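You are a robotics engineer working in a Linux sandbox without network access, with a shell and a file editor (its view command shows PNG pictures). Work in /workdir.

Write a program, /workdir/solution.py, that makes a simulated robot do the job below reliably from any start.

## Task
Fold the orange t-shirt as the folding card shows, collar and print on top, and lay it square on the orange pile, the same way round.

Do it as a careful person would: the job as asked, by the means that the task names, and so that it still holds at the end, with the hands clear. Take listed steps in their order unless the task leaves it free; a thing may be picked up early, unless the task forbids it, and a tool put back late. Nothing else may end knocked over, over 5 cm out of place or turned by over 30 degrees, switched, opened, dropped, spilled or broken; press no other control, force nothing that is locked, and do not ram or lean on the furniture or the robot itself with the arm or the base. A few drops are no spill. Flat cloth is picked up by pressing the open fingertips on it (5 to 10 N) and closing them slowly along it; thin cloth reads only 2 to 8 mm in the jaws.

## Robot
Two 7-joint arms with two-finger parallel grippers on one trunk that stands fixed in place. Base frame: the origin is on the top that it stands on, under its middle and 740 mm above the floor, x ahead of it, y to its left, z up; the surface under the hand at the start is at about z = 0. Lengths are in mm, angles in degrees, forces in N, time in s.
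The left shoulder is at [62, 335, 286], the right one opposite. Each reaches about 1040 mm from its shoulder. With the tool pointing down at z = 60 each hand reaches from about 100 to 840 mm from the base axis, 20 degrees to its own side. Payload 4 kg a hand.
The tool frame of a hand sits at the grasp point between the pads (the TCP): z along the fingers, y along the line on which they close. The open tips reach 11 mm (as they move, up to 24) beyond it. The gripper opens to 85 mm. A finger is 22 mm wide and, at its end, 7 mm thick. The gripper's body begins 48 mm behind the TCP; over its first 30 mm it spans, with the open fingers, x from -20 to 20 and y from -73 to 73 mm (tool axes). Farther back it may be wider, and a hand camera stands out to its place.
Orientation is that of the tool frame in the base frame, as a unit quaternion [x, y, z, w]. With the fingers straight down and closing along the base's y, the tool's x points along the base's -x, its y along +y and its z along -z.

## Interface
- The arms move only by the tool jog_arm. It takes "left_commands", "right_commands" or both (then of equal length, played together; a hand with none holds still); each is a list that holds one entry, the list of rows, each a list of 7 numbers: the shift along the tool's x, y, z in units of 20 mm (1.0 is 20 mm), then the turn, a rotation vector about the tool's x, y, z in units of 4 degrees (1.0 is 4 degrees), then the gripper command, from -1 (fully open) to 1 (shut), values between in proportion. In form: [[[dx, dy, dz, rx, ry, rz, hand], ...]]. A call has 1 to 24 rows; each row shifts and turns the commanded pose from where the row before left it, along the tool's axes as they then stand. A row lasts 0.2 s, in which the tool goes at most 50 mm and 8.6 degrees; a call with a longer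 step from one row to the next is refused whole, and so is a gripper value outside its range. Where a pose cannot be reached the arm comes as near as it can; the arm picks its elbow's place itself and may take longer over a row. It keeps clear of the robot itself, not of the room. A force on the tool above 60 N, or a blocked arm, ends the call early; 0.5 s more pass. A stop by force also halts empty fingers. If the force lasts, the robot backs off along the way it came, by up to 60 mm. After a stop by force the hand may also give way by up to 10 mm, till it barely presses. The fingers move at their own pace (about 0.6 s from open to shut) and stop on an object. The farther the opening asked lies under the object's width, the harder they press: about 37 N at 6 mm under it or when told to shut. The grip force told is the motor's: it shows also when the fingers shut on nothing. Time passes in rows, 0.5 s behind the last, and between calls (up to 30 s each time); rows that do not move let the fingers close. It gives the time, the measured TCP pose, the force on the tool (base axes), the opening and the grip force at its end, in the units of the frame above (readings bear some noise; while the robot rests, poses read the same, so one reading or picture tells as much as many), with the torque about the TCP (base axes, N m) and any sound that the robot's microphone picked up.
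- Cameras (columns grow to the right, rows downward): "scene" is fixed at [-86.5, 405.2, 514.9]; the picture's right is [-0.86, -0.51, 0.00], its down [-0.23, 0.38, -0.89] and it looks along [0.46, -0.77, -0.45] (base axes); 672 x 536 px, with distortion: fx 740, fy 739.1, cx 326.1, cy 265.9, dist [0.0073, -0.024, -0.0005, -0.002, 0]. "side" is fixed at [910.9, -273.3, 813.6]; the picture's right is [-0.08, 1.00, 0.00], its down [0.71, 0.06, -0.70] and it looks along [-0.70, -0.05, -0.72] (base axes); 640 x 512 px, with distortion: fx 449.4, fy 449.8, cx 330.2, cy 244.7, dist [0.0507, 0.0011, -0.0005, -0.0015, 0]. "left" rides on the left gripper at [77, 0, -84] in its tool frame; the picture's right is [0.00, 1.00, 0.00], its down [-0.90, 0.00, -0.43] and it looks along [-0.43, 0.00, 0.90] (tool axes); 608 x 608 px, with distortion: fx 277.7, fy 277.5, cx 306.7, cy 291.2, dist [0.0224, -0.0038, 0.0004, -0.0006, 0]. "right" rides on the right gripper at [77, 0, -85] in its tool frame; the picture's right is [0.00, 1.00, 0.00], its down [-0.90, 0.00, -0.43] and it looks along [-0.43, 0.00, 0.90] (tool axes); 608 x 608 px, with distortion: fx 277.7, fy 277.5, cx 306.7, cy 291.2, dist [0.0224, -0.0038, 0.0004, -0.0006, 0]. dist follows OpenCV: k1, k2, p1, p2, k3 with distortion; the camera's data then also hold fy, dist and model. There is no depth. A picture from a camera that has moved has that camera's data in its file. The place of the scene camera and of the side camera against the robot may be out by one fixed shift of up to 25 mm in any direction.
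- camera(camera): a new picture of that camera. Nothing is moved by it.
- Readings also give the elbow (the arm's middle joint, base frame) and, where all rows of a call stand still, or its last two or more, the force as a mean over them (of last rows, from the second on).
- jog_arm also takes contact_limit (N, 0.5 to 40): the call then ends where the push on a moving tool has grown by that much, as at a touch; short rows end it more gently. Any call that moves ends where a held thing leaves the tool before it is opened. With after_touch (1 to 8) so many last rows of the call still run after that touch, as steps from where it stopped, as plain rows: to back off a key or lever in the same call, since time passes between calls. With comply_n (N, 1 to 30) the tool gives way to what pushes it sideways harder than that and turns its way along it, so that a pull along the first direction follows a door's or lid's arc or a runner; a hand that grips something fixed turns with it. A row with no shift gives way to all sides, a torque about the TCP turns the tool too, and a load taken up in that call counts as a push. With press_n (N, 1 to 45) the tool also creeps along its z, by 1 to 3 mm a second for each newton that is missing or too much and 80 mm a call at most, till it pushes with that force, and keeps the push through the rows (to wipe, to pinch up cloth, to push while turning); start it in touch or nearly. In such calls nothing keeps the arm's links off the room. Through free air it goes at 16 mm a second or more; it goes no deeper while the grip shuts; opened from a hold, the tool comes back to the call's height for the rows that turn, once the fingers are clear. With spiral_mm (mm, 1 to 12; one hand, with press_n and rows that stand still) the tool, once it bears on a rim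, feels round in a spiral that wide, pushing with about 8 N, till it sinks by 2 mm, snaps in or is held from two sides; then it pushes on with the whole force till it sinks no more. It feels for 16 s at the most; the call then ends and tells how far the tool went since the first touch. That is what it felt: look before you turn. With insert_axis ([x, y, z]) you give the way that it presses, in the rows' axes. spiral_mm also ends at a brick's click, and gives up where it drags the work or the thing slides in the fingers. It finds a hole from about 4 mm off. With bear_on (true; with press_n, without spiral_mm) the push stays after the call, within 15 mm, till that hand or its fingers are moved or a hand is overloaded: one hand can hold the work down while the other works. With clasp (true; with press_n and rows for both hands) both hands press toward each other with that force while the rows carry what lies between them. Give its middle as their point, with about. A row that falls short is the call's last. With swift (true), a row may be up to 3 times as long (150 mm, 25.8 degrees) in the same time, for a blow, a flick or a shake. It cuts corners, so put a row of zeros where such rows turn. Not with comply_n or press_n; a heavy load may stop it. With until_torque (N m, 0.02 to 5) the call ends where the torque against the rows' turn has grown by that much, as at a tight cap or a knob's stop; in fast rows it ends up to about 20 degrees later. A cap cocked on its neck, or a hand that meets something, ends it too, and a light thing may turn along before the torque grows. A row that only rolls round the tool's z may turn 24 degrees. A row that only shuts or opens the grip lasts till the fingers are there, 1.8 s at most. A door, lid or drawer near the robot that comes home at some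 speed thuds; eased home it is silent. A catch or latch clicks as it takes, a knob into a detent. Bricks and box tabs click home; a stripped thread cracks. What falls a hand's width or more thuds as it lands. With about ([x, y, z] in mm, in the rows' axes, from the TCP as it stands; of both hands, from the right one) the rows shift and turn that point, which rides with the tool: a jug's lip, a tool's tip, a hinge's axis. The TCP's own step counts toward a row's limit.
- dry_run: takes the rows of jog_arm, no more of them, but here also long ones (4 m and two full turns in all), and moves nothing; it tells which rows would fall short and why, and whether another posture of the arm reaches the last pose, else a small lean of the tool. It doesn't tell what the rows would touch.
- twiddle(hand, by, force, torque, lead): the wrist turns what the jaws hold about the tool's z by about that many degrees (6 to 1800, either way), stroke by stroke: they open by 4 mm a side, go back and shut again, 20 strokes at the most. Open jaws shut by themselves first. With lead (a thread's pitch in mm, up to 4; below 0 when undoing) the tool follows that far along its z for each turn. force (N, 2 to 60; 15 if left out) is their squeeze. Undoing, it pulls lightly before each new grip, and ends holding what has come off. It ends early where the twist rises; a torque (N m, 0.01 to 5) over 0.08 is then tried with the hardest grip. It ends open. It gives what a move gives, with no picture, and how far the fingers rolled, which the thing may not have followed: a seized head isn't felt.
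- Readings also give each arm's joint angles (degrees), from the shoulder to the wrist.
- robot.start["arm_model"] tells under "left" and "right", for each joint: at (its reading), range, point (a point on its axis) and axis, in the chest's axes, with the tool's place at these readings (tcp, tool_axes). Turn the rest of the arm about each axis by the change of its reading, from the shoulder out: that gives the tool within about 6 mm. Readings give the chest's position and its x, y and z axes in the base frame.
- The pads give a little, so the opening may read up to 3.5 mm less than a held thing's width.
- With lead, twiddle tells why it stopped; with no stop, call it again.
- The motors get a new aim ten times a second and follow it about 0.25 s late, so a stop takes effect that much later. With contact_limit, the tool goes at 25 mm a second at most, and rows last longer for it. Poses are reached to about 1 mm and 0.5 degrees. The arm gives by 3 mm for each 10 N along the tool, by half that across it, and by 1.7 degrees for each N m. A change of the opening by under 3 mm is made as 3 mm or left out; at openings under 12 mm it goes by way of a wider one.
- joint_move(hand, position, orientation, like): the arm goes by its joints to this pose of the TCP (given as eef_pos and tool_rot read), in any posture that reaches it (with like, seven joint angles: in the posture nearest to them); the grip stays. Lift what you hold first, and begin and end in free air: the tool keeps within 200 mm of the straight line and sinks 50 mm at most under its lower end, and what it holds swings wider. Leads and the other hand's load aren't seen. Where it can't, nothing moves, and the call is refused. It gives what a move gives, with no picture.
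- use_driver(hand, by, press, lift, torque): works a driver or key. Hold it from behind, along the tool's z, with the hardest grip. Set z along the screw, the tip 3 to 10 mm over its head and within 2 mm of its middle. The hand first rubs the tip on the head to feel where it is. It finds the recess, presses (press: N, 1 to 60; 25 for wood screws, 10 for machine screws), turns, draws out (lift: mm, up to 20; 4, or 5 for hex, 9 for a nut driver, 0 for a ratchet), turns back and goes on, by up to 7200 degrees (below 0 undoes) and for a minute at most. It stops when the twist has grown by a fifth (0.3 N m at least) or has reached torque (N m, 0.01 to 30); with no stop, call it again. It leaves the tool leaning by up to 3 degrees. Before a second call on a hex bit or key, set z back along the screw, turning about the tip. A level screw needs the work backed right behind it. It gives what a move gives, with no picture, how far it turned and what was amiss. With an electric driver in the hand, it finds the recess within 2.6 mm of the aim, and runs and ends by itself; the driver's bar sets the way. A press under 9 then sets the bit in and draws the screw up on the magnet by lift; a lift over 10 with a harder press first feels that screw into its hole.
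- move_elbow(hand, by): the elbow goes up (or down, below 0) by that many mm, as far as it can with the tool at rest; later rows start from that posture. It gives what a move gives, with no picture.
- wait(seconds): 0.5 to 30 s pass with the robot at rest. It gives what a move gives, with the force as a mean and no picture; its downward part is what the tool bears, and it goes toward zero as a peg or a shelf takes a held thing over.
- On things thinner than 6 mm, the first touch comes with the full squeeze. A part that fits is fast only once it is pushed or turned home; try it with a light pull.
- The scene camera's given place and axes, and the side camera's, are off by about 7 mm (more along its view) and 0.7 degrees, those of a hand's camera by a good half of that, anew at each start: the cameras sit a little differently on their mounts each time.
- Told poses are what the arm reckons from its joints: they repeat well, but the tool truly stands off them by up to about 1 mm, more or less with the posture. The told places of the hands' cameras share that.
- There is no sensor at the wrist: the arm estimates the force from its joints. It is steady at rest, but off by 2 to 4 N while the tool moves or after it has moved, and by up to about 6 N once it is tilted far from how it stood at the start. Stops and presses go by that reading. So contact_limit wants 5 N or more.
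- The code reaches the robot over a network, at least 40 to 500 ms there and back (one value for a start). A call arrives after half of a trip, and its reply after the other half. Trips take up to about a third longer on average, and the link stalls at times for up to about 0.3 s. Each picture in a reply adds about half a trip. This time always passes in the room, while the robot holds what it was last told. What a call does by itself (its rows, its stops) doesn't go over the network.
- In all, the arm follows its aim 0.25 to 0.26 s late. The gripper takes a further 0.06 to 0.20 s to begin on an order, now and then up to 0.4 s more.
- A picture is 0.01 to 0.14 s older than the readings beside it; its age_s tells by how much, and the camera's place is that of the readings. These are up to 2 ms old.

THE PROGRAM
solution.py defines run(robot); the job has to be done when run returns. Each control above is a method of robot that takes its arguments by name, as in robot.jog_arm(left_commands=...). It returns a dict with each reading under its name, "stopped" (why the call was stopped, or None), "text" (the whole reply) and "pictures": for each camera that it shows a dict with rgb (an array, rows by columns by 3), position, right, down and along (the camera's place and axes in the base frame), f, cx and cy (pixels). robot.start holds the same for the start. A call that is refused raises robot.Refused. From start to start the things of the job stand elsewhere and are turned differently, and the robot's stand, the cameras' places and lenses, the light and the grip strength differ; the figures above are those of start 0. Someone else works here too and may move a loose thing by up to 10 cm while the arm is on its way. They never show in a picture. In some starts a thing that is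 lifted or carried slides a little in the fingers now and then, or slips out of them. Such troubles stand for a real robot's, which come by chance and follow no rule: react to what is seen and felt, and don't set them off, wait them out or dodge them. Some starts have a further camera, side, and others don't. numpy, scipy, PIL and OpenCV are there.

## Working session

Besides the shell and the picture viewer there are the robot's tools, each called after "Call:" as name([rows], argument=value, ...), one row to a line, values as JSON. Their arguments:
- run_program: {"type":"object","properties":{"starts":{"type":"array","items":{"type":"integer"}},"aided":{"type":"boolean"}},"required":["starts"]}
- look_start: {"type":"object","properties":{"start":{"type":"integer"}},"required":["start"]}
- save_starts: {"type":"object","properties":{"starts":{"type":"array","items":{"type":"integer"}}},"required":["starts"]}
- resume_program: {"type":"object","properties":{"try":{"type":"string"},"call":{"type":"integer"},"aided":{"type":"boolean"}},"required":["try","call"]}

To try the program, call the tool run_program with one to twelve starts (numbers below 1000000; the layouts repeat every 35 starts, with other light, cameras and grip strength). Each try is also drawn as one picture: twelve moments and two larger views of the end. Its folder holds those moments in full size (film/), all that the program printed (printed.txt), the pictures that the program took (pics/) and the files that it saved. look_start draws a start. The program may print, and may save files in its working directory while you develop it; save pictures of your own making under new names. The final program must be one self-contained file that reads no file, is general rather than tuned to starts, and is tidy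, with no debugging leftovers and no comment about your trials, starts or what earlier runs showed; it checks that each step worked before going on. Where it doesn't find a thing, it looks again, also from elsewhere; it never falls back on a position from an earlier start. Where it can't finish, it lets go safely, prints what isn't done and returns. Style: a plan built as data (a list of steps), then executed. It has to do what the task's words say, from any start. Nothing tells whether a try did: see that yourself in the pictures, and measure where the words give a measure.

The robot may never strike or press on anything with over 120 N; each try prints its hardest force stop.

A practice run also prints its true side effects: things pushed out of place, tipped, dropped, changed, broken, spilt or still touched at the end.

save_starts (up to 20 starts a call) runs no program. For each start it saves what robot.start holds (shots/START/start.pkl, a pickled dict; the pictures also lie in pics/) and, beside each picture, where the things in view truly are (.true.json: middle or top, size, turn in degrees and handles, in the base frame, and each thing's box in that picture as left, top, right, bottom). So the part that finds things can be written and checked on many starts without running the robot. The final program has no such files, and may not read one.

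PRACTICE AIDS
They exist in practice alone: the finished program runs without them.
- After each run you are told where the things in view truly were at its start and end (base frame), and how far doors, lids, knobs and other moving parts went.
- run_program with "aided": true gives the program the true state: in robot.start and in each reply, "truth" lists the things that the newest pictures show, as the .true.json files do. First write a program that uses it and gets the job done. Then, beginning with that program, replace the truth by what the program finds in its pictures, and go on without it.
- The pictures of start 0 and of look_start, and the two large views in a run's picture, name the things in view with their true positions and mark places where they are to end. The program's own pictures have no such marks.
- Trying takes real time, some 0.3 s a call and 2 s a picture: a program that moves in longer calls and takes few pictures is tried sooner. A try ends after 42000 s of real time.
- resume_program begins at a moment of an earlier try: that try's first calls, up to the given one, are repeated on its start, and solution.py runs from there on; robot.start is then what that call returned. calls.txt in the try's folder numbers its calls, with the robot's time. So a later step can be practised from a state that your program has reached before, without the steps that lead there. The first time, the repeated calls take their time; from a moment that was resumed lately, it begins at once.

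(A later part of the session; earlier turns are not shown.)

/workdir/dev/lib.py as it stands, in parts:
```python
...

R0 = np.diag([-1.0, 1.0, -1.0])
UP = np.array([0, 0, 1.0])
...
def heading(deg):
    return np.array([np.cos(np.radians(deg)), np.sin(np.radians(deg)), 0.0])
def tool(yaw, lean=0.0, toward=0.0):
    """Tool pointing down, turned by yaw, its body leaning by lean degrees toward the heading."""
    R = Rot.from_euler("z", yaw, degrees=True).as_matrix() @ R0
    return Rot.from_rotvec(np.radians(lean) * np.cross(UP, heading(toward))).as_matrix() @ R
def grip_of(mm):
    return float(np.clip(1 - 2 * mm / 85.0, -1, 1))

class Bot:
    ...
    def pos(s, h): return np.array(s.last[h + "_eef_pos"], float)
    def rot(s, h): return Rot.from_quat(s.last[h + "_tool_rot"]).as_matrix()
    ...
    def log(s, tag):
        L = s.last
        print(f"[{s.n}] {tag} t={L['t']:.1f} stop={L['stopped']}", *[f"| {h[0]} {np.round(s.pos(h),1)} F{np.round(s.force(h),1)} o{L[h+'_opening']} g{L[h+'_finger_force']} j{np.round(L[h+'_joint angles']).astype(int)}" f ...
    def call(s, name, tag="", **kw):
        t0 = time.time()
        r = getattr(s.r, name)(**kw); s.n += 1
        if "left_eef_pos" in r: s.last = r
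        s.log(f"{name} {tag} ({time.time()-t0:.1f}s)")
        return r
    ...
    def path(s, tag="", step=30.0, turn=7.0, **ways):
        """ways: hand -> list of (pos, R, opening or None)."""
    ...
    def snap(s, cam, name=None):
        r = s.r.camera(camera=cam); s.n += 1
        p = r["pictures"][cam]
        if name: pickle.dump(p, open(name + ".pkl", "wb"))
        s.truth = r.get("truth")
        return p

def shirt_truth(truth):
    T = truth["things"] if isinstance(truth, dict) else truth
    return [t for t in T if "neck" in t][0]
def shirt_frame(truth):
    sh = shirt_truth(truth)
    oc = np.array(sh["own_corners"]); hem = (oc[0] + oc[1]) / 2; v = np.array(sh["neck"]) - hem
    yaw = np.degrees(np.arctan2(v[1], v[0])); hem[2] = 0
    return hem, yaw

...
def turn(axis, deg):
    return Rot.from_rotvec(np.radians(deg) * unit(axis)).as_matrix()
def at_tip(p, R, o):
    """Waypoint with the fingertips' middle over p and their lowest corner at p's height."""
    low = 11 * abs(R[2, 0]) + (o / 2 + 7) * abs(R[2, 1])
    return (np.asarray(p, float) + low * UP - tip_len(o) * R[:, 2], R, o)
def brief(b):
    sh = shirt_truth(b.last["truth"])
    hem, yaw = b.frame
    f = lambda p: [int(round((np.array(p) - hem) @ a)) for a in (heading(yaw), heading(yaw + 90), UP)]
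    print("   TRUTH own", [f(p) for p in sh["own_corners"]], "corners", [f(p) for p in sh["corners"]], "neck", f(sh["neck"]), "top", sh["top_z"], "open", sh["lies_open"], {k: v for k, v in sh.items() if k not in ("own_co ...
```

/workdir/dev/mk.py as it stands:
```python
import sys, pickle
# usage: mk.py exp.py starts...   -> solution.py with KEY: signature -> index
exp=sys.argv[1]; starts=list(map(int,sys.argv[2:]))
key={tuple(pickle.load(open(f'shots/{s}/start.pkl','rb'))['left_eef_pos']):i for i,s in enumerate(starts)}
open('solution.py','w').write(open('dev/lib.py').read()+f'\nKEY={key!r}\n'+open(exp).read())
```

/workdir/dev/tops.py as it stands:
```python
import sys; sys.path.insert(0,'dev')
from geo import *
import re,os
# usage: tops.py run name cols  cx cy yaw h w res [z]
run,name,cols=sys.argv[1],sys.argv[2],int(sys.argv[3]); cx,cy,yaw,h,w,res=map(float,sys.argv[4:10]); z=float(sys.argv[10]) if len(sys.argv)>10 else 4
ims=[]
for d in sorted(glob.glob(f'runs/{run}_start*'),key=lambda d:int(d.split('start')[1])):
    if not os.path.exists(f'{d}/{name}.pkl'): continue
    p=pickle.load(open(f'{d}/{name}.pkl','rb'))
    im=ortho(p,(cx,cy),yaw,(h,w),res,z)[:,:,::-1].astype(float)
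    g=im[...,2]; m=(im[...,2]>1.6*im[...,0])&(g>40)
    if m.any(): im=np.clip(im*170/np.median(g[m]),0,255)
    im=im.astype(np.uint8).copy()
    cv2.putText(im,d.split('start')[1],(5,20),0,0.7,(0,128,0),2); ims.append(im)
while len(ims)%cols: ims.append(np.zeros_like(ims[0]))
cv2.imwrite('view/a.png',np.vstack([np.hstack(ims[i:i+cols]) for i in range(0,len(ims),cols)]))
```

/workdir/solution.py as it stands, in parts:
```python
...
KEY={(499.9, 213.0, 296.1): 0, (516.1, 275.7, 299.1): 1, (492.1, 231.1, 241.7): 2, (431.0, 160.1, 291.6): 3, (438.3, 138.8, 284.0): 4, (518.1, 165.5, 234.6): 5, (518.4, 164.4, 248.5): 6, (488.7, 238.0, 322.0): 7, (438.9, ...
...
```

View /workdir/view/b.png

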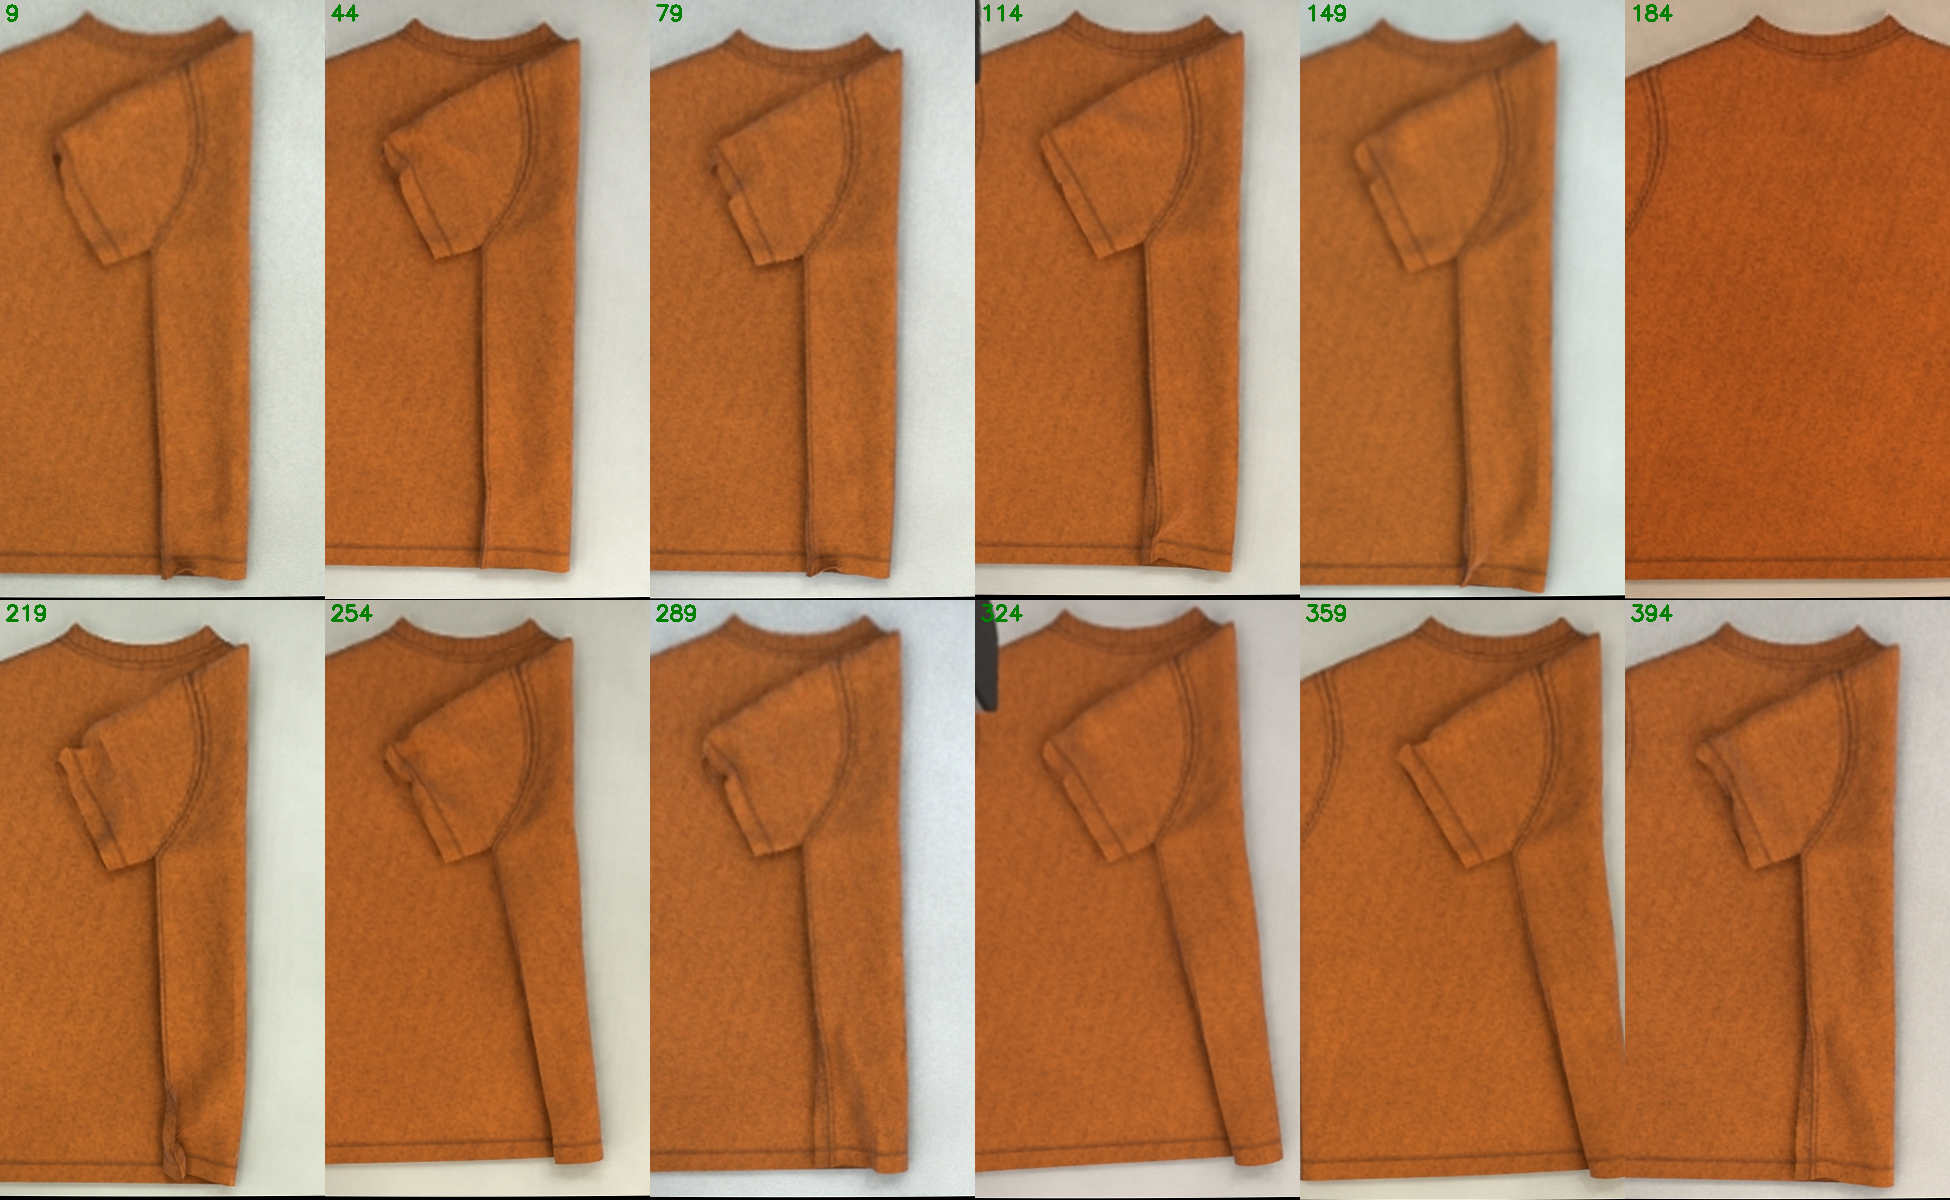

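View /workdir/view/a.png

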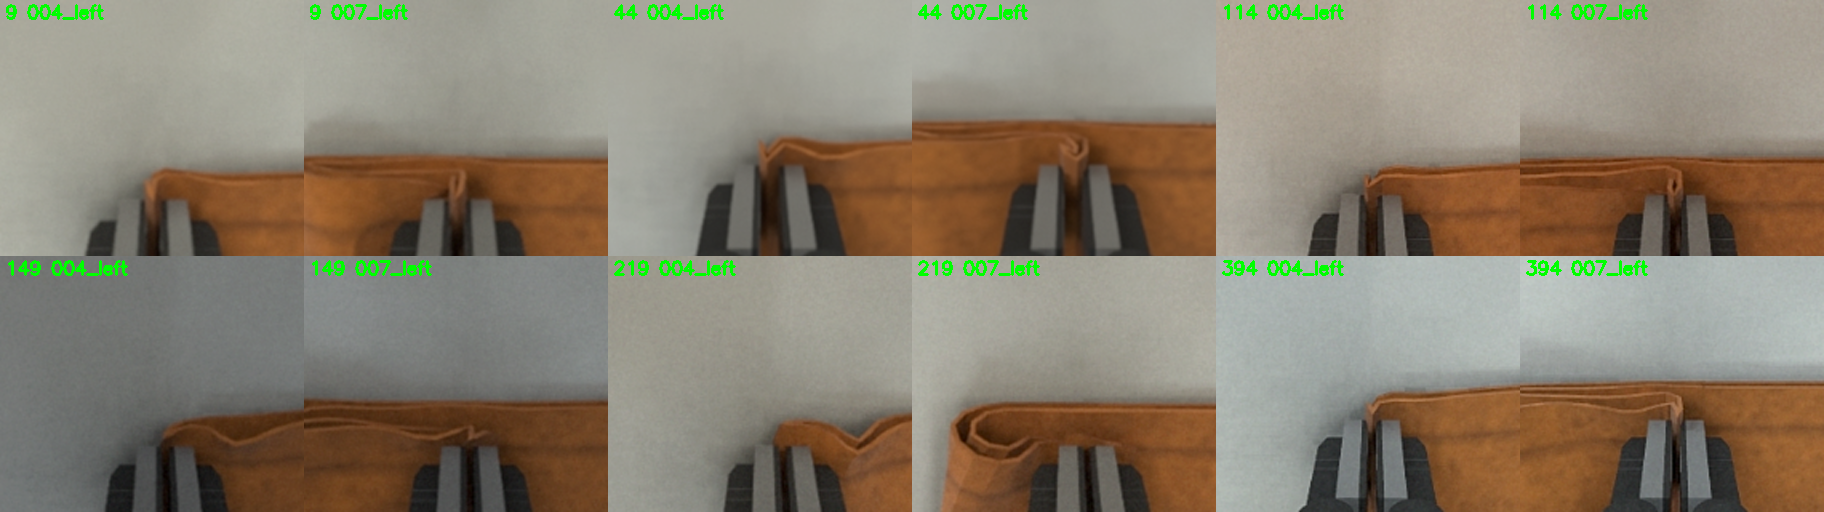

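```bash
cd /workdir; python3 - <<'E'
s=open('dev/lib.py').read()
s=s.replace("R0 = np.diag","""_LOG = open("log.txt", "w", buffering=1)
def note(*a): print(*a, file=_LOG)
R0 = np.diag""",1)
s=s.replace("""print(f"[{s.n}] {tag} t={L['t']:.1f} stop={L['stopped']}",""","""note(f"[{s.n}] {tag} t={L['t']:.1f} stop={str(L['stopped'])[:70]}", *[l[:150] for l in L['text'].splitlines() if 'reach' in l or 'clear' in l],""")
s=s.replace('print("   TRUTH own"','note("   TRUTH own"')
s+='''
def corners(b, yaw):
    """truth outline corners: near-left, near-right, far-left, far-right"""
    C = np.array(shirt_truth(b.last["truth"])["corners"]); C[:, 2] = 0
    C = C[np.argsort(C @ heading(yaw))]; v = heading(yaw + 90)
    return [*sorted(C[:2], key=lambda p: -p @ v), *sorted(C[2:], key=lambda p: -p @ v)]
def spin(b, **yaws):
    """roll about z by given degrees (counter-clockwise from above)"""
    n = max(int(np.ceil(abs(a) / 23)) for a in yaws.values())
    b.call("jog_arm", "spin", **{h + "_commands": [[[0, 0, 0, 0, 0, -a / n / 4, grip_of(b.open[h])]] * n] for h, a in yaws.items()})
def pinch(b, G, n=4, force=7):
    """G: hand -> dict(p inner finger place on the table, out unit, R upright, gap opening, roll0, roll1, end)"""
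    def pose(g, f, z):
        o = g["o"] + (g.get("end", 3) - g["o"]) * f; r = g["roll"] + (g.get("roll1", g["roll"]) - g["roll"]) * f
        R = turn(np.cross(UP, g["out"]), r) @ g["R"]
        w = at_tip(g["p"] + g["out"] * o / 2 * np.cos(np.radians(r)) + z * UP, R, o)
        return w
    b.path("over", step=45, **{h: [pose(g, 0, 70), pose(g, 0, 25), pose(g, 0, g.get("z", 1.0))] for h, g in G.items()})
    ways = {}
    for h, g in G.items():
        d = b.pos(h) - pose(g, 0, 0)[0]; d[:2] = 0
        w = [pose(g, f, 0) for f in (0, 0, *np.arange(1, n + 1) / n)]
        ways[h] = [(p + d, R, o) for p, R, o in w] + [(None, None, 0), (None, None, 0)]
    b.path("close", press_n=force, turn=8.5, **ways)
def fold(b, G, n=10, rise=0.85, low=10, lean=0):
    ways = {h: [] for h in G}
    for t in np.linspace(0, np.pi, n + 1)[1:]:
        for h, g in G.items():
            x, z = np.cos(t), np.sin(t); k = (abs(x) ** 1.5 + z ** 1.5) ** (1 / 1.5); f = t / np.pi
            L = np.linalg.norm(g["to"] - g["p"]) / 2
            r0 = g.get("roll1", g["roll"])
            R = turn(np.cross(UP, g["out"]), r0 * (1 - f) - lean * f) @ g["R"]
            ways[h].append(at_tip(g["p"] + (g["to"] - g["p"]) * (1 - x / k) / 2 + UP * (2 + (low - 2) * f + rise * L * z / k), R, 0))
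    b.path("fold", step=48, turn=8.5, **ways)
def release(b, G, dz=0, o=20, length=40):
    w = {}
    for h, g in G.items():
        p, R = b.pos(h), b.rot(h); e = -g["out"]
        q = p + e * (o / 2 - 2) + dz * UP
        w[h] = [(q, R, o), (q, R, o), (q + e * length / 2, R, o), (q + e * length, R, o), (q + e * (length + 8) + UP * 30, R, o), (q + e * (length + 8) + UP * 75, R, o)]
    b.path("release", step=48, **w)
'''
open('dev/lib.py','w').write(s)
E
cat > dev/e5.py <<'E'
HEM = [(30, 6, 6), (30, 3, 3), (36, 5, 12), (26, 6, 15)]
FLIP = [("side", 45, 8, 8), ("side", 45, 8, 22), ("side", 35, 10, 22), ("side", 55, 8, 20), ("side", 45, 3, 3), ("side", 30, 14, 14),
        ("fold", 45, 8, 8), ("fold", 45, 8, 25), ("fold", 32, 10, 25), ("collar", 55, 5, 5), ("collar", 55, 5, 15), ("collar", 65, 4, 12)]
def run(robot):
    b = Bot(robot); t0 = time.time()
    k = KEY[tuple(robot.start["left_eef_pos"])]; note(k, HEM[k % 4], FLIP[k])
    hem, yaw = b.frame = shirt_frame(robot.start["truth"])
    u, v = heading(yaw), heading(yaw + 90)
    P = lambda a, c, z=0: hem + a * u + c * v + z * UP
    def look(name, a=190, z=280):
        b.path("look", step=48, left=[(b.pos("left") * [1, 1, 0] + [0, 60, 200],), (P(250, 330, 300), tool(yaw), 85)], right=[(b.pos("right") * [1, 1, 0] + [0, -40, 200],), (P(a, 0, z), tool(yaw), 85)])
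        b.snap("right", name); brief(b)
    F = 99; bite = 26
    for side, hh, sh in ((-1, "left", "right"), (1, "right", "left")):
        G = {hh: dict(p=P(18, side * (165 - bite)), to=P(18, side * (2 * F - 165 + bite - 3)), out=side * v, R=tool(yaw), o=bite + 10, roll=2),
             sh: dict(p=P(324, side * 228), to=P(324, side * (2 * F - 228 - 3)), out=side * v, R=tool(yaw), o=38, roll=2)}
        if side > 0: b.path("go", step=48, left=[(P(324, 228, 150),)], right=[(P(18, 0, 150),)])
        pinch(b, G); fold(b, G); release(b, G, dz=(k % 3) * 1.5); brief(b)
        if side < 0:
            b.path("go", step=48, left=[(P(150, 200, 150),)], right=[(P(324, -50, 150),)])
            sh_ = shirt_truth(b.last["truth"]); oc = np.array(sh_["own_corners"]); d = (oc[1] - P(0, 166.5)) / 2 + (np.array(sh_["neck"]) - P(434, 0)) / 2; d[2] = 0
            hem = hem + d; note("shift", d)
    look("strip")
    nl, nr, fl, fr = corners(b, yaw)
    hem = (nl + nr) / 2; d = (fl + fr) / 2 - hem; yaw = np.degrees(np.arctan2(d[1], d[0])); u, v = heading(yaw), heading(yaw + 90)
    b.path("go", step=48, left=[(P(100, 120, 200),)], right=[(P(100, -120, 200),)])
    spin(b, left=270, right=-270)
    bite, r0, r1 = HEM[k % 4]
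    G = {h: dict(p=P(bite, s * 64), to=P(428 - bite, s * 64), out=-u, R=tool(yaw - s * 90), o=bite + 12, roll=r0, roll1=r1, end=7) for h, s in (("left", 1), ("right", -1))}
    pinch(b, G); b.snap("left"); b.snap("right"); brief(b)
    fold(b, G, n=14, low=18); b.snap("left"); b.snap("right"); brief(b)
    release(b, G, o=24)
    b.path("go", step=48, left=[(P(300, 150, 200),)], right=[(P(300, -150, 200),)])
    spin(b, left=-270, right=270)
    look("packet", 290, 200)
    nl, nr, fl, fr = corners(b, yaw)
    c = (nl + nr + fl + fr) / 4; neck = np.array(shirt_truth(b.last["truth"])["neck"]) * [1, 1, 0]
    kind, bite, r0, r1 = FLIP[k]
    edge, out, R, span = {"side": ((nl + fl) / 2, v, tool(yaw), 185), "fold": ((nl + nr) / 2, -u, tool(yaw - 90), 222), "collar": (neck, u, tool(yaw - 90), 222)}[kind]
    b.path("go", step=48, left=[(P(200, 400, 200),)], right=[(edge + 150 * UP, R)])
    g = dict(p=edge - out * bite, out=out, R=R, o=bite + 14, roll=r0, roll1=r1, end=16, z=2)
    pinch(b, {"right": g}, n=6); b.snap("right"); b.snap("left"); brief(b)
    L = span - bite
    ax = np.cross(UP, out)
    top = g["p"] - out * L * 0.9 + UP * (L + 50)
    b.path("lift", step=30, right=[at_tip(g["p"] - out * L * 0.3 + UP * L * 0.6, turn(ax, r1 / 2) @ R, 0), at_tip(top - 60 * UP, R, 0), at_tip(top, R, 0)])
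    for cam in ("right", "left", "scene", "side"): b.snap(cam)
    brief(b)
    note("wall", time.time() - t0)
E
python3 dev/mk.py dev/e5.py 9 44 79 114 149 184 219 254 289 324 359 394
```

```text
(no output)
```

Call:
run_program(starts=[9,44,79,114,149,184,219,254,289,324,359,394], aided=true)

```text
start 9: the program ran to its end; ended at 71 s after 36 calls; force stops 0; side effects: race tee is still touched; picture: runs/010_start9/film.png
truly, at the start (base frame, mm): orange t-shirt middle [432.0, 35.0, 2.0], its own corners (two of the hem, then the upper outer ends) [[193.0, -121.0, 2.0], [209.0, 212.0, 2.0], [559.0, 281.0, 3.0], [535.0, -223.0, 3.0]], the middle of its top edge [635.0, 25.0, 2.0], 100% lying open; folded orange t-shirt middle [295.0, -418.0, 52.0], turned -102.0 degrees; folded orange t-shirt middle [300.0, -421.0, 31.0], turned -101.0 degrees; tissue carton middle [680.0, 470.0, 40.0], turned -95.0 degrees; folded orange t-shirt middle [293.0, -424.0, 10.0], turned -104.0 degrees
truly, at the end (base frame, mm): orange t-shirt middle [526.0, -74.0, 119.0], its own corners (two of the hem, then the upper outer ends) [[639.0, -68.0, 2.0], [602.0, -52.0, 142.0], [549.0, -82.0, 87.0], [543.0, -74.0, 175.0]], the middle of its top edge [617.0, -39.0, 106.0], 13% lying open; tissue carton middle [680.0, 470.0, 40.0], turned -95.0 degrees; folded orange t-shirt middle [295.0, -418.0, 52.0], turned -102.0 degrees; folded orange t-shirt middle [300.0, -421.0, 31.0], turned -101.0 degrees

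start 44: the program ran to its end; ended at 83 s after 36 calls; force stops 0; side effects: race tee is still touched; picture: runs/010_start44/film.png
truly, at the start (base frame, mm): orange t-shirt middle [432.0, 35.0, 2.0], its own corners (two of the hem, then the upper outer ends) [[193.0, -121.0, 2.0], [209.0, 212.0, 2.0], [559.0, 281.0, 3.0], [535.0, -223.0, 3.0]], the middle of its top edge [635.0, 25.0, 2.0], 100% lying open; tissue carton middle [680.0, 470.0, 40.0], turned -95.0 degrees; folded orange t-shirt middle [295.0, -418.0, 52.0], turned -102.0 degrees; folded orange t-shirt middle [300.0, -421.0, 31.0], turned -101.0 degrees; folded orange t-shirt middle [293.0, -424.0, 10.0], turned -104.0 degrees
truly, at the end (base frame, mm): orange t-shirt middle [519.0, -88.0, 123.0], its own corners (two of the hem, then the upper outer ends) [[623.0, -96.0, 2.0], [614.0, -72.0, 154.0], [530.0, -95.0, 76.0], [547.0, -87.0, 178.0]], the middle of its top edge [625.0, -78.0, 116.0], 12% lying open; tissue carton middle [680.0, 470.0, 40.0], turned -95.0 degrees; folded orange t-shirt middle [295.0, -418.0, 52.0], turned -102.0 degrees; folded orange t-shirt middle [300.0, -421.0, 31.0], turned -101.0 degrees

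start 79: the program ran to its end; ended at 83 s after 36 calls; force stops 0; side effects: race tee is still touched; picture: runs/010_start79/film.png
truly, at the start (base frame, mm): orange t-shirt middle [432.0, 35.0, 2.0], its own corners (two of the hem, then the upper outer ends) [[193.0, -121.0, 2.0], [209.0, 212.0, 2.0], [559.0, 281.0, 3.0], [535.0, -223.0, 3.0]], the middle of its top edge [635.0, 25.0, 2.0], 100% lying open; folded orange t-shirt middle [295.0, -418.0, 52.0], turned -102.0 degrees; folded orange t-shirt middle [300.0, -421.0, 31.0], turned -101.0 degrees; folded orange t-shirt middle [293.0, -424.0, 10.0], turned -104.0 degrees; tissue carton middle [680.0, 470.0, 40.0], turned -95.0 degrees; folding card middle [596.0, -557.0, 133.0], turned -92.0 degrees
truly, at the end (base frame, mm): orange t-shirt middle [442.0, -73.0, 77.0], its own corners (two of the hem, then the upper outer ends) [[361.0, -28.0, 12.0], [371.0, -49.0, 26.0], [513.0, -111.0, 54.0], [452.0, -34.0, 91.0]], the middle of its top edge [448.0, 0.0, 3.0], 19% lying open; tissue carton middle [680.0, 470.0, 40.0], turned -95.0 degrees; folded orange t-shirt middle [295.0, -418.0, 52.0], turned -102.0 degrees; folded orange t-shirt middle [300.0, -421.0, 31.0], turned -101.0 degrees; folded orange t-shirt middle [293.0, -424.0, 10.0], turned -104.0 degrees

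start 114: the program ran to its end; ended at 86 s after 36 calls; force stops 0; side effects: race tee is still touched; picture: runs/010_start114/film.png
truly, at the start (base frame, mm): orange t-shirt middle [432.0, 35.0, 2.0], its own corners (two of the hem, then the upper outer ends) [[193.0, -121.0, 2.0], [209.0, 212.0, 2.0], [559.0, 281.0, 3.0], [535.0, -223.0, 3.0]], the middle of its top edge [635.0, 25.0, 2.0], 100% lying open; folded orange t-shirt middle [295.0, -418.0, 52.0], turned -102.0 degrees; folded orange t-shirt middle [300.0, -421.0, 31.0], turned -101.0 degrees; folded orange t-shirt middle [293.0, -424.0, 10.0], turned -104.0 degrees
truly, at the end (base frame, mm): orange t-shirt middle [412.0, -54.0, 82.0], its own corners (two of the hem, then the upper outer ends) [[277.0, -16.0, 17.0], [330.0, -34.0, 28.0], [480.0, -87.0, 52.0], [461.0, -10.0, 104.0]], the middle of its top edge [472.0, 17.0, 5.0], 19% lying open; tissue carton middle [680.0, 470.0, 40.0], turned -95.0 degrees; folded orange t-shirt middle [295.0, -418.0, 52.0], turned -102.0 degrees; folded orange t-shirt middle [300.0, -421.0, 31.0], turned -101.0 degrees; folded orange t-shirt middle [293.0, -424.0, 10.0], turned -104.0 degrees

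start 149: the program ran to its end; ended at 84 s after 36 calls; force stops 0; side effects: race tee is still touched; picture: runs/010_start149/film.png
truly, at the start (base frame, mm): orange t-shirt middle [432.0, 35.0, 2.0], its own corners (two of the hem, then the upper outer ends) [[193.0, -121.0, 2.0], [209.0, 212.0, 2.0], [559.0, 281.0, 3.0], [535.0, -223.0, 3.0]], the middle of its top edge [635.0, 25.0, 2.0], 100% lying open; folded orange t-shirt middle [295.0, -418.0, 52.0], turned -102.0 degrees; folded orange t-shirt middle [300.0, -421.0, 31.0], turned -101.0 degrees; folded orange t-shirt middle [293.0, -424.0, 10.0], turned -104.0 degrees; folding card middle [596.0, -557.0, 133.0], turned -92.0 degrees
truly, at the end (base frame, mm): orange t-shirt middle [517.0, -83.0, 115.0], its own corners (two of the hem, then the upper outer ends) [[613.0, -78.0, 2.0], [613.0, -97.0, 148.0], [530.0, -97.0, 67.0], [539.0, -81.0, 169.0]], the middle of its top edge [615.0, -76.0, 103.0], 12% lying open; tissue carton middle [680.0, 470.0, 40.0], turned -95.0 degrees; folded orange t-shirt middle [295.0, -418.0, 52.0], turned -102.0 degrees; folded orange t-shirt middle [300.0, -421.0, 31.0], turned -101.0 degrees

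start 184: the program ran to its end; ended at 88 s after 36 calls; force stops 0; side effects: race tee is still touched; picture: runs/010_start184/film.png
truly, at the start (base frame, mm): orange t-shirt middle [432.0, 35.0, 2.0], its own corners (two of the hem, then the upper outer ends) [[193.0, -121.0, 2.0], [209.0, 212.0, 2.0], [559.0, 281.0, 3.0], [535.0, -223.0, 3.0]], the middle of its top edge [635.0, 25.0, 2.0], 100% lying open; folded orange t-shirt middle [295.0, -418.0, 52.0], turned -102.0 degrees; folded orange t-shirt middle [300.0, -421.0, 31.0], turned -101.0 degrees; folded orange t-shirt middle [293.0, -424.0, 10.0], turned -104.0 degrees; folding card middle [596.0, -557.0, 133.0], turned -92.0 degrees; tissue carton middle [680.0, 470.0, 40.0], turned -95.0 degrees
truly, at the end (base frame, mm): orange t-shirt middle [519.0, -70.0, 105.0], its own corners (two of the hem, then the upper outer ends) [[629.0, -101.0, 2.0], [609.0, -57.0, 154.0], [528.0, -75.0, 73.0], [531.0, -48.0, 46.0]], the middle of its top edge [614.0, -54.0, 112.0], 12% lying open; tissue carton middle [680.0, 470.0, 40.0], turned -95.0 degrees; folded orange t-shirt middle [295.0, -418.0, 52.0], turned -102.0 degrees

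start 219: the program ran to its end; ended at 79 s after 36 calls; force stops 0; side effects: race tee is still touched; picture: runs/010_start219/film.png
truly, at the start (base frame, mm): orange t-shirt middle [432.0, 35.0, 2.0], its own corners (two of the hem, then the upper outer ends) [[193.0, -121.0, 2.0], [209.0, 212.0, 2.0], [559.0, 281.0, 3.0], [535.0, -223.0, 3.0]], the middle of its top edge [635.0, 25.0, 2.0], 100% lying open; folded orange t-shirt middle [295.0, -418.0, 52.0], turned -102.0 degrees; folded orange t-shirt middle [300.0, -421.0, 31.0], turned -101.0 degrees; folded orange t-shirt middle [293.0, -424.0, 10.0], turned -104.0 degrees; tissue carton middle [680.0, 470.0, 40.0], turned -95.0 degrees; folding card middle [596.0, -557.0, 133.0], turned -92.0 degrees
truly, at the end (base frame, mm): orange t-shirt middle [632.0, -11.0, 151.0], its own corners (two of the hem, then the upper outer ends) [[648.0, -36.0, 43.0], [651.0, 2.0, 51.0], [644.0, -35.0, 127.0], [642.0, 22.0, 126.0]], the middle of its top edge [579.0, -9.0, 46.0], 11% lying open; tissue carton middle [680.0, 470.0, 40.0], turned -95.0 degrees

start 254: the program ran to its end; ended at 86 s after 36 calls; force stops 0; side effects: race tee is still touched; picture: runs/010_start254/film.png
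truly, at the start (base frame, mm): orange t-shirt middle [432.0, 35.0, 2.0], its own corners (two of the hem, then the upper outer ends) [[193.0, -121.0, 2.0], [209.0, 212.0, 2.0], [559.0, 281.0, 3.0], [535.0, -223.0, 3.0]], the middle of its top edge [635.0, 25.0, 2.0], 100% lying open; folded orange t-shirt middle [295.0, -418.0, 52.0], turned -102.0 degrees; folded orange t-shirt middle [300.0, -421.0, 31.0], turned -101.0 degrees; folded orange t-shirt middle [293.0, -424.0, 10.0], turned -104.0 degrees; folding card middle [596.0, -557.0, 133.0], turned -92.0 degrees; tissue carton middle [680.0, 470.0, 40.0], turned -95.0 degrees
truly, at the end (base frame, mm): orange t-shirt middle [492.0, 25.0, 60.0], its own corners (two of the hem, then the upper outer ends) [[400.0, -10.0, 225.0], [400.0, 56.0, 226.0], [556.0, -24.0, 16.0], [559.0, 61.0, 14.0]], the middle of its top edge [647.0, 14.0, 2.0], 32% lying open; tissue carton middle [680.0, 470.0, 40.0], turned -95.0 degrees

start 289: the program ran to its end; ended at 91 s after 36 calls; force stops 0; side effects: race tee is still touched; picture: runs/010_start289/film.png
truly, at the start (base frame, mm): orange t-shirt middle [432.0, 35.0, 2.0], its own corners (two of the hem, then the upper outer ends) [[193.0, -121.0, 2.0], [209.0, 212.0, 2.0], [559.0, 281.0, 3.0], [535.0, -223.0, 3.0]], the middle of its top edge [635.0, 25.0, 2.0], 100% lying open; folded orange t-shirt middle [295.0, -418.0, 52.0], turned -102.0 degrees; folded orange t-shirt middle [300.0, -421.0, 31.0], turned -101.0 degrees; folded orange t-shirt middle [293.0, -424.0, 10.0], turned -104.0 degrees
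truly, at the end (base frame, mm): orange t-shirt middle [647.0, 18.0, 149.0], its own corners (two of the hem, then the upper outer ends) [[652.0, -34.0, 14.0], [671.0, 42.0, 40.0], [625.0, -8.0, 133.0], [644.0, 50.0, 129.0]], the middle of its top edge [682.0, 4.0, 46.0], 9% lying open; tissue carton middle [680.0, 470.0, 40.0], turned -95.0 degrees

start 324: the program ran to its end; ended at 87 s after 36 calls; force stops 0; side effects: race tee is still touched; picture: runs/010_start324/film.png
truly, at the start (base frame, mm): orange t-shirt middle [432.0, 35.0, 2.0], its own corners (two of the hem, then the upper outer ends) [[193.0, -121.0, 2.0], [209.0, 212.0, 2.0], [559.0, 281.0, 3.0], [535.0, -223.0, 3.0]], the middle of its top edge [635.0, 25.0, 2.0], 100% lying open; folded orange t-shirt middle [295.0, -418.0, 52.0], turned -102.0 degrees; folded orange t-shirt middle [300.0, -421.0, 31.0], turned -101.0 degrees; folded orange t-shirt middle [293.0, -424.0, 10.0], turned -104.0 degrees
truly, at the end (base frame, mm): orange t-shirt middle [421.0, 27.0, 143.0], its own corners (two of the hem, then the upper outer ends) [[456.0, 11.0, 207.0], [459.0, 43.0, 236.0], [413.0, -26.0, 164.0], [430.0, 72.0, 162.0]], the middle of its top edge [427.0, 29.0, 212.0], 12% lying open; tissue carton middle [680.0, 470.0, 40.0], turned -95.0 degrees

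start 359: the program ran to its end; ended at 84 s after 36 calls; force stops 0; side effects: race tee is still touched; picture: runs/010_start359/film.png
truly, at the start (base frame, mm): orange t-shirt middle [432.0, 35.0, 2.0], its own corners (two of the hem, then the upper outer ends) [[193.0, -121.0, 2.0], [209.0, 212.0, 2.0], [559.0, 281.0, 3.0], [535.0, -223.0, 3.0]], the middle of its top edge [635.0, 25.0, 2.0], 100% lying open; tissue carton middle [680.0, 470.0, 40.0], turned -95.0 degrees; folded orange t-shirt middle [295.0, -418.0, 52.0], turned -102.0 degrees; folded orange t-shirt middle [300.0, -421.0, 31.0], turned -101.0 degrees; folded orange t-shirt middle [293.0, -424.0, 10.0], turned -104.0 degrees
truly, at the end (base frame, mm): orange t-shirt middle [413.0, -8.0, 152.0], its own corners (two of the hem, then the upper outer ends) [[434.0, -26.0, 201.0], [452.0, -15.0, 206.0], [397.0, -52.0, 176.0], [426.0, 41.0, 170.0]], the middle of its top edge [417.0, -8.0, 215.0], 12% lying open; tissue carton middle [680.0, 470.0, 40.0], turned -95.0 degrees

start 394: the program ran to its end; ended at 79 s after 36 calls; force stops 0; side effects: race tee is still touched; picture: runs/010_start394/film.png
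truly, at the start (base frame, mm): orange t-shirt middle [432.0, 35.0, 2.0], its own corners (two of the hem, then the upper outer ends) [[193.0, -121.0, 2.0], [209.0, 212.0, 2.0], [559.0, 281.0, 3.0], [535.0, -223.0, 3.0]], the middle of its top edge [635.0, 25.0, 2.0], 100% lying open; folded orange t-shirt middle [295.0, -418.0, 52.0], turned -102.0 degrees; folded orange t-shirt middle [300.0, -421.0, 31.0], turned -101.0 degrees; folded orange t-shirt middle [293.0, -424.0, 10.0], turned -104.0 degrees; folding card middle [596.0, -557.0, 133.0], turned -92.0 degrees; tissue carton middle [680.0, 470.0, 40.0], turned -95.0 degrees
truly, at the end (base frame, mm): orange t-shirt middle [403.0, 5.0, 87.0], its own corners (two of the hem, then the upper outer ends) [[236.0, -16.0, 12.0], [243.0, 66.0, 17.0], [422.0, -47.0, 178.0], [460.0, 51.0, 170.0]], the middle of its top edge [452.0, -1.0, 203.0], 33% lying open; tissue carton middle [680.0, 470.0, 40.0], turned -95.0 degrees
```

```bash
cd /workdir; cut -c1-250 runs/010_start9/log.txt | sed 's/F\[[^]]*\]//g; s/jog_arm//; s/stop=None//' | grep -v ' go \| look \| over '; python3 dev/tops.py 010 strip 6 420 35 -3 480 260 0.9 8; cp view/a.png view/b.png; python3 dev/tops.py 010 packet 6 520 30 -3 290 260 0.9 14
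```

```text
0 (30, 6, 6) ('side', 45, 8, 8)
[2]  close (226.7s) t=10.4  | l [213.8 -98.4  26. ]  o3.2 g3.4 j[ 43  53 -46 102  50  49  70] | r [ 515.7 -200.1   25.9]  o4.1 g5.6 j[ -4  48 -30 101  32  39 135]
[3]  fold (84.6s) t=13.1  | l [215.5  -9.8  30.5]  o2.8 g2.7 j[ 35  46 -45 119  54  39  66] | r [524.5  63.8  31.1]  o4.1 g5.5 j[ 27  60 -30  68  30  59 118]
[4]  release (49.1s) t=15.1  | l [218.4  46.7 105.7]  o20.0 g0.1 j[ 20  34 -57 124  42  45  78] | r [527.  119.6 106.8]  o20.0 g0.1 j[ 33  60 -31  52  28  74 120]
   TRUTH own [[3, -23, 10], [9, 186, 2], [350, 256, 2], [341, 68, 12]] corners [[350, 256, 2], [9, 186, 2], [-4, -72, 2], [419, -87, 9]] neck [429, 2, 2] top 25.0 open 0.79 {'centre': [433.0, 76.0, 4.0]}
shift [ 2.81373895 10.58130086  0.        ]
[8]  close (73.0s) t=23.4  | l [540.7 271.3  26. ]  o1.5 g27.9 j[-25  58 -53  98  55  53 132] | r [228.4 196.6  26.3]  o3.6 g27.7 j[ 57  56 -29  80  30  54  83]
[9]  fold (78.9s) t=26.1  | l [524.2   7.6  30.8]  o1.5 g28.1 j[ 10  63 -50  78  50  62 114] | r [224.  110.4  32.8]  o3.6 g27.8 j[ 51  47 -29 100  32  41  80]
[10]  release (57.1s) t=28.1  | l [521.5 -48.4 105.8]  o19.6 g0.0 j[ 17  60 -52  67  45  73 116] | r [221.   54.  107.5]  o20.4 g0.0 j[ 43  35 -36 108  27  46  84]
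   TRUTH own [[3, -61, 10], [12, 9, 18], [345, -63, 14], [340, 33, 13]] corners [[423, 67, 10], [2, 68, 2], [-3, -110, 2], [418, -121, 9]] neck [430, -32, 2] top 24.0 open 0.55 {'centre': [429.0, 14.0, 6.0]}
   TRUTH own [[3, -61, 10], [12, 9, 18], [345, -63, 14], [340, 33, 13]] corners [[423, 67, 10], [2, 68, 2], [-3, -110, 2], [418, -121, 9]] neck [430, -32, 2] top 24.0 open 0.55 {'centre': [429.0, 14.0, 6.0]}
[14]  spin (4.7s) t=38.9  | l [307.4 137.2 200.9]  o85.3 g0.1 j[103  30  92 121 -34  65 -82] | r [ 294.  -101.6  199.6]  o85.3 g0.0 j[104  47 104 118 -46  80 -78]
[16]  close (79.2s) t=45.0  | l [227.4  86.2  27. ]  o3.6 g23.0 j[ 78  33  24 139 -48  11 -98] | r [220.4 -40.   27.5]  o4.1 g27.2 j[106  46  57 132 -66  35 -92]
   TRUTH own [[33, -62, 26], [32, 12, 28], [343, -62, 13], [337, 33, 12]] corners [[421, 67, 10], [19, 66, 7], [18, -107, 20], [416, -120, 9]] neck [427, -31, 2] top 28.0 open 0.52 {'centre': [428.0, 14.0, 7.0]}
[19]  fold (125.4s) t=48.8  | l [601.6  63.4  41.5]  o3.6 g23.2 j[ 42  57  32  71 -31  60 -92] | r [592.7 -66.1  41.2]  o3.6 g27.4 j[ 51  63  54  74 -51  68 -88]
   TRUTH own [[408, -73, 39], [421, 19, 23], [354, -63, 12], [345, 33, 10]] corners [[426, 70, 8], [229, 67, 15], [239, -121, 17], [428, -111, 4]] neck [435, -31, 2] top 40.0 open 0.28 {'centre': [525.0, 5.0, 11.0]}
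[22]  release (53.0s) t=50.9  | l [658.   59.7 114.9]  o23.7 g0.1 j[ 36  59  33  50 -29  77 -97] | r [650.3 -70.2 114.7]  o23.7 g0.0 j[ 43  63  56  54 -48  82 -94]
[24]  spin (4.9s) t=58.4  | l [508.6 154.9 200.7]  o23.7 g0.1 j[-18  58 -86  87  58  88 116] | r [ 489.4 -142.7  199.8]  o23.7 g0.0 j[-16  54 -82  90  54  84 107]
   TRUTH own [[444, -66, 4], [436, 10, 7], [356, -64, 12], [347, 32, 10]] corners [[428, 70, 7], [231, 67, 15], [240, -121, 17], [448, -115, 16]] neck [437, -30, 2] top 31.0 open 0.28 {'centre': [529.0, 5.0, 11.0]}
[29]  close (109.7s) t=67.4  | l [424.  411.  199.2]  o84.8 g0.1 j[ -61   59 -100  108   58   90  135] | r [531.2  66.8  32.9]  o8.4 g23.2 j[ 22  75 -64  56  65  85 104]
   TRUTH own [[444, -59, 4], [432, 16, 6], [358, -59, 13], [349, 33, 4]] corners [[426, 64, 29], [242, 72, 18], [242, -116, 17], [449, -105, 23]] neck [437, -23, 2] top 46.0 open 0.26 {'centre': [530.0, 8.0, 12.0]}
[32]  lift (99.6s) t=70.2  | l [424.1 411.  199.1]  o84.8 g0.1 j[ -61   59 -100  108   58   90  135] | r [524.  -73.2 211.9]  o8.0 g22.9 j[ -4  56 -77  75  54  88 110]
   TRUTH own [[445, -94, 2], [404, -77, 142], [353, -108, 87], [347, -103, 175]] corners [[443, -117, 22], [402, -27, 139], [263, -48, 187], [264, -158, 38]] neck [425, -69, 109] top 224.0 open 0.13 {'centre': [526.0, -72.0, 119.0]}
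wall 1196.544541835785
```

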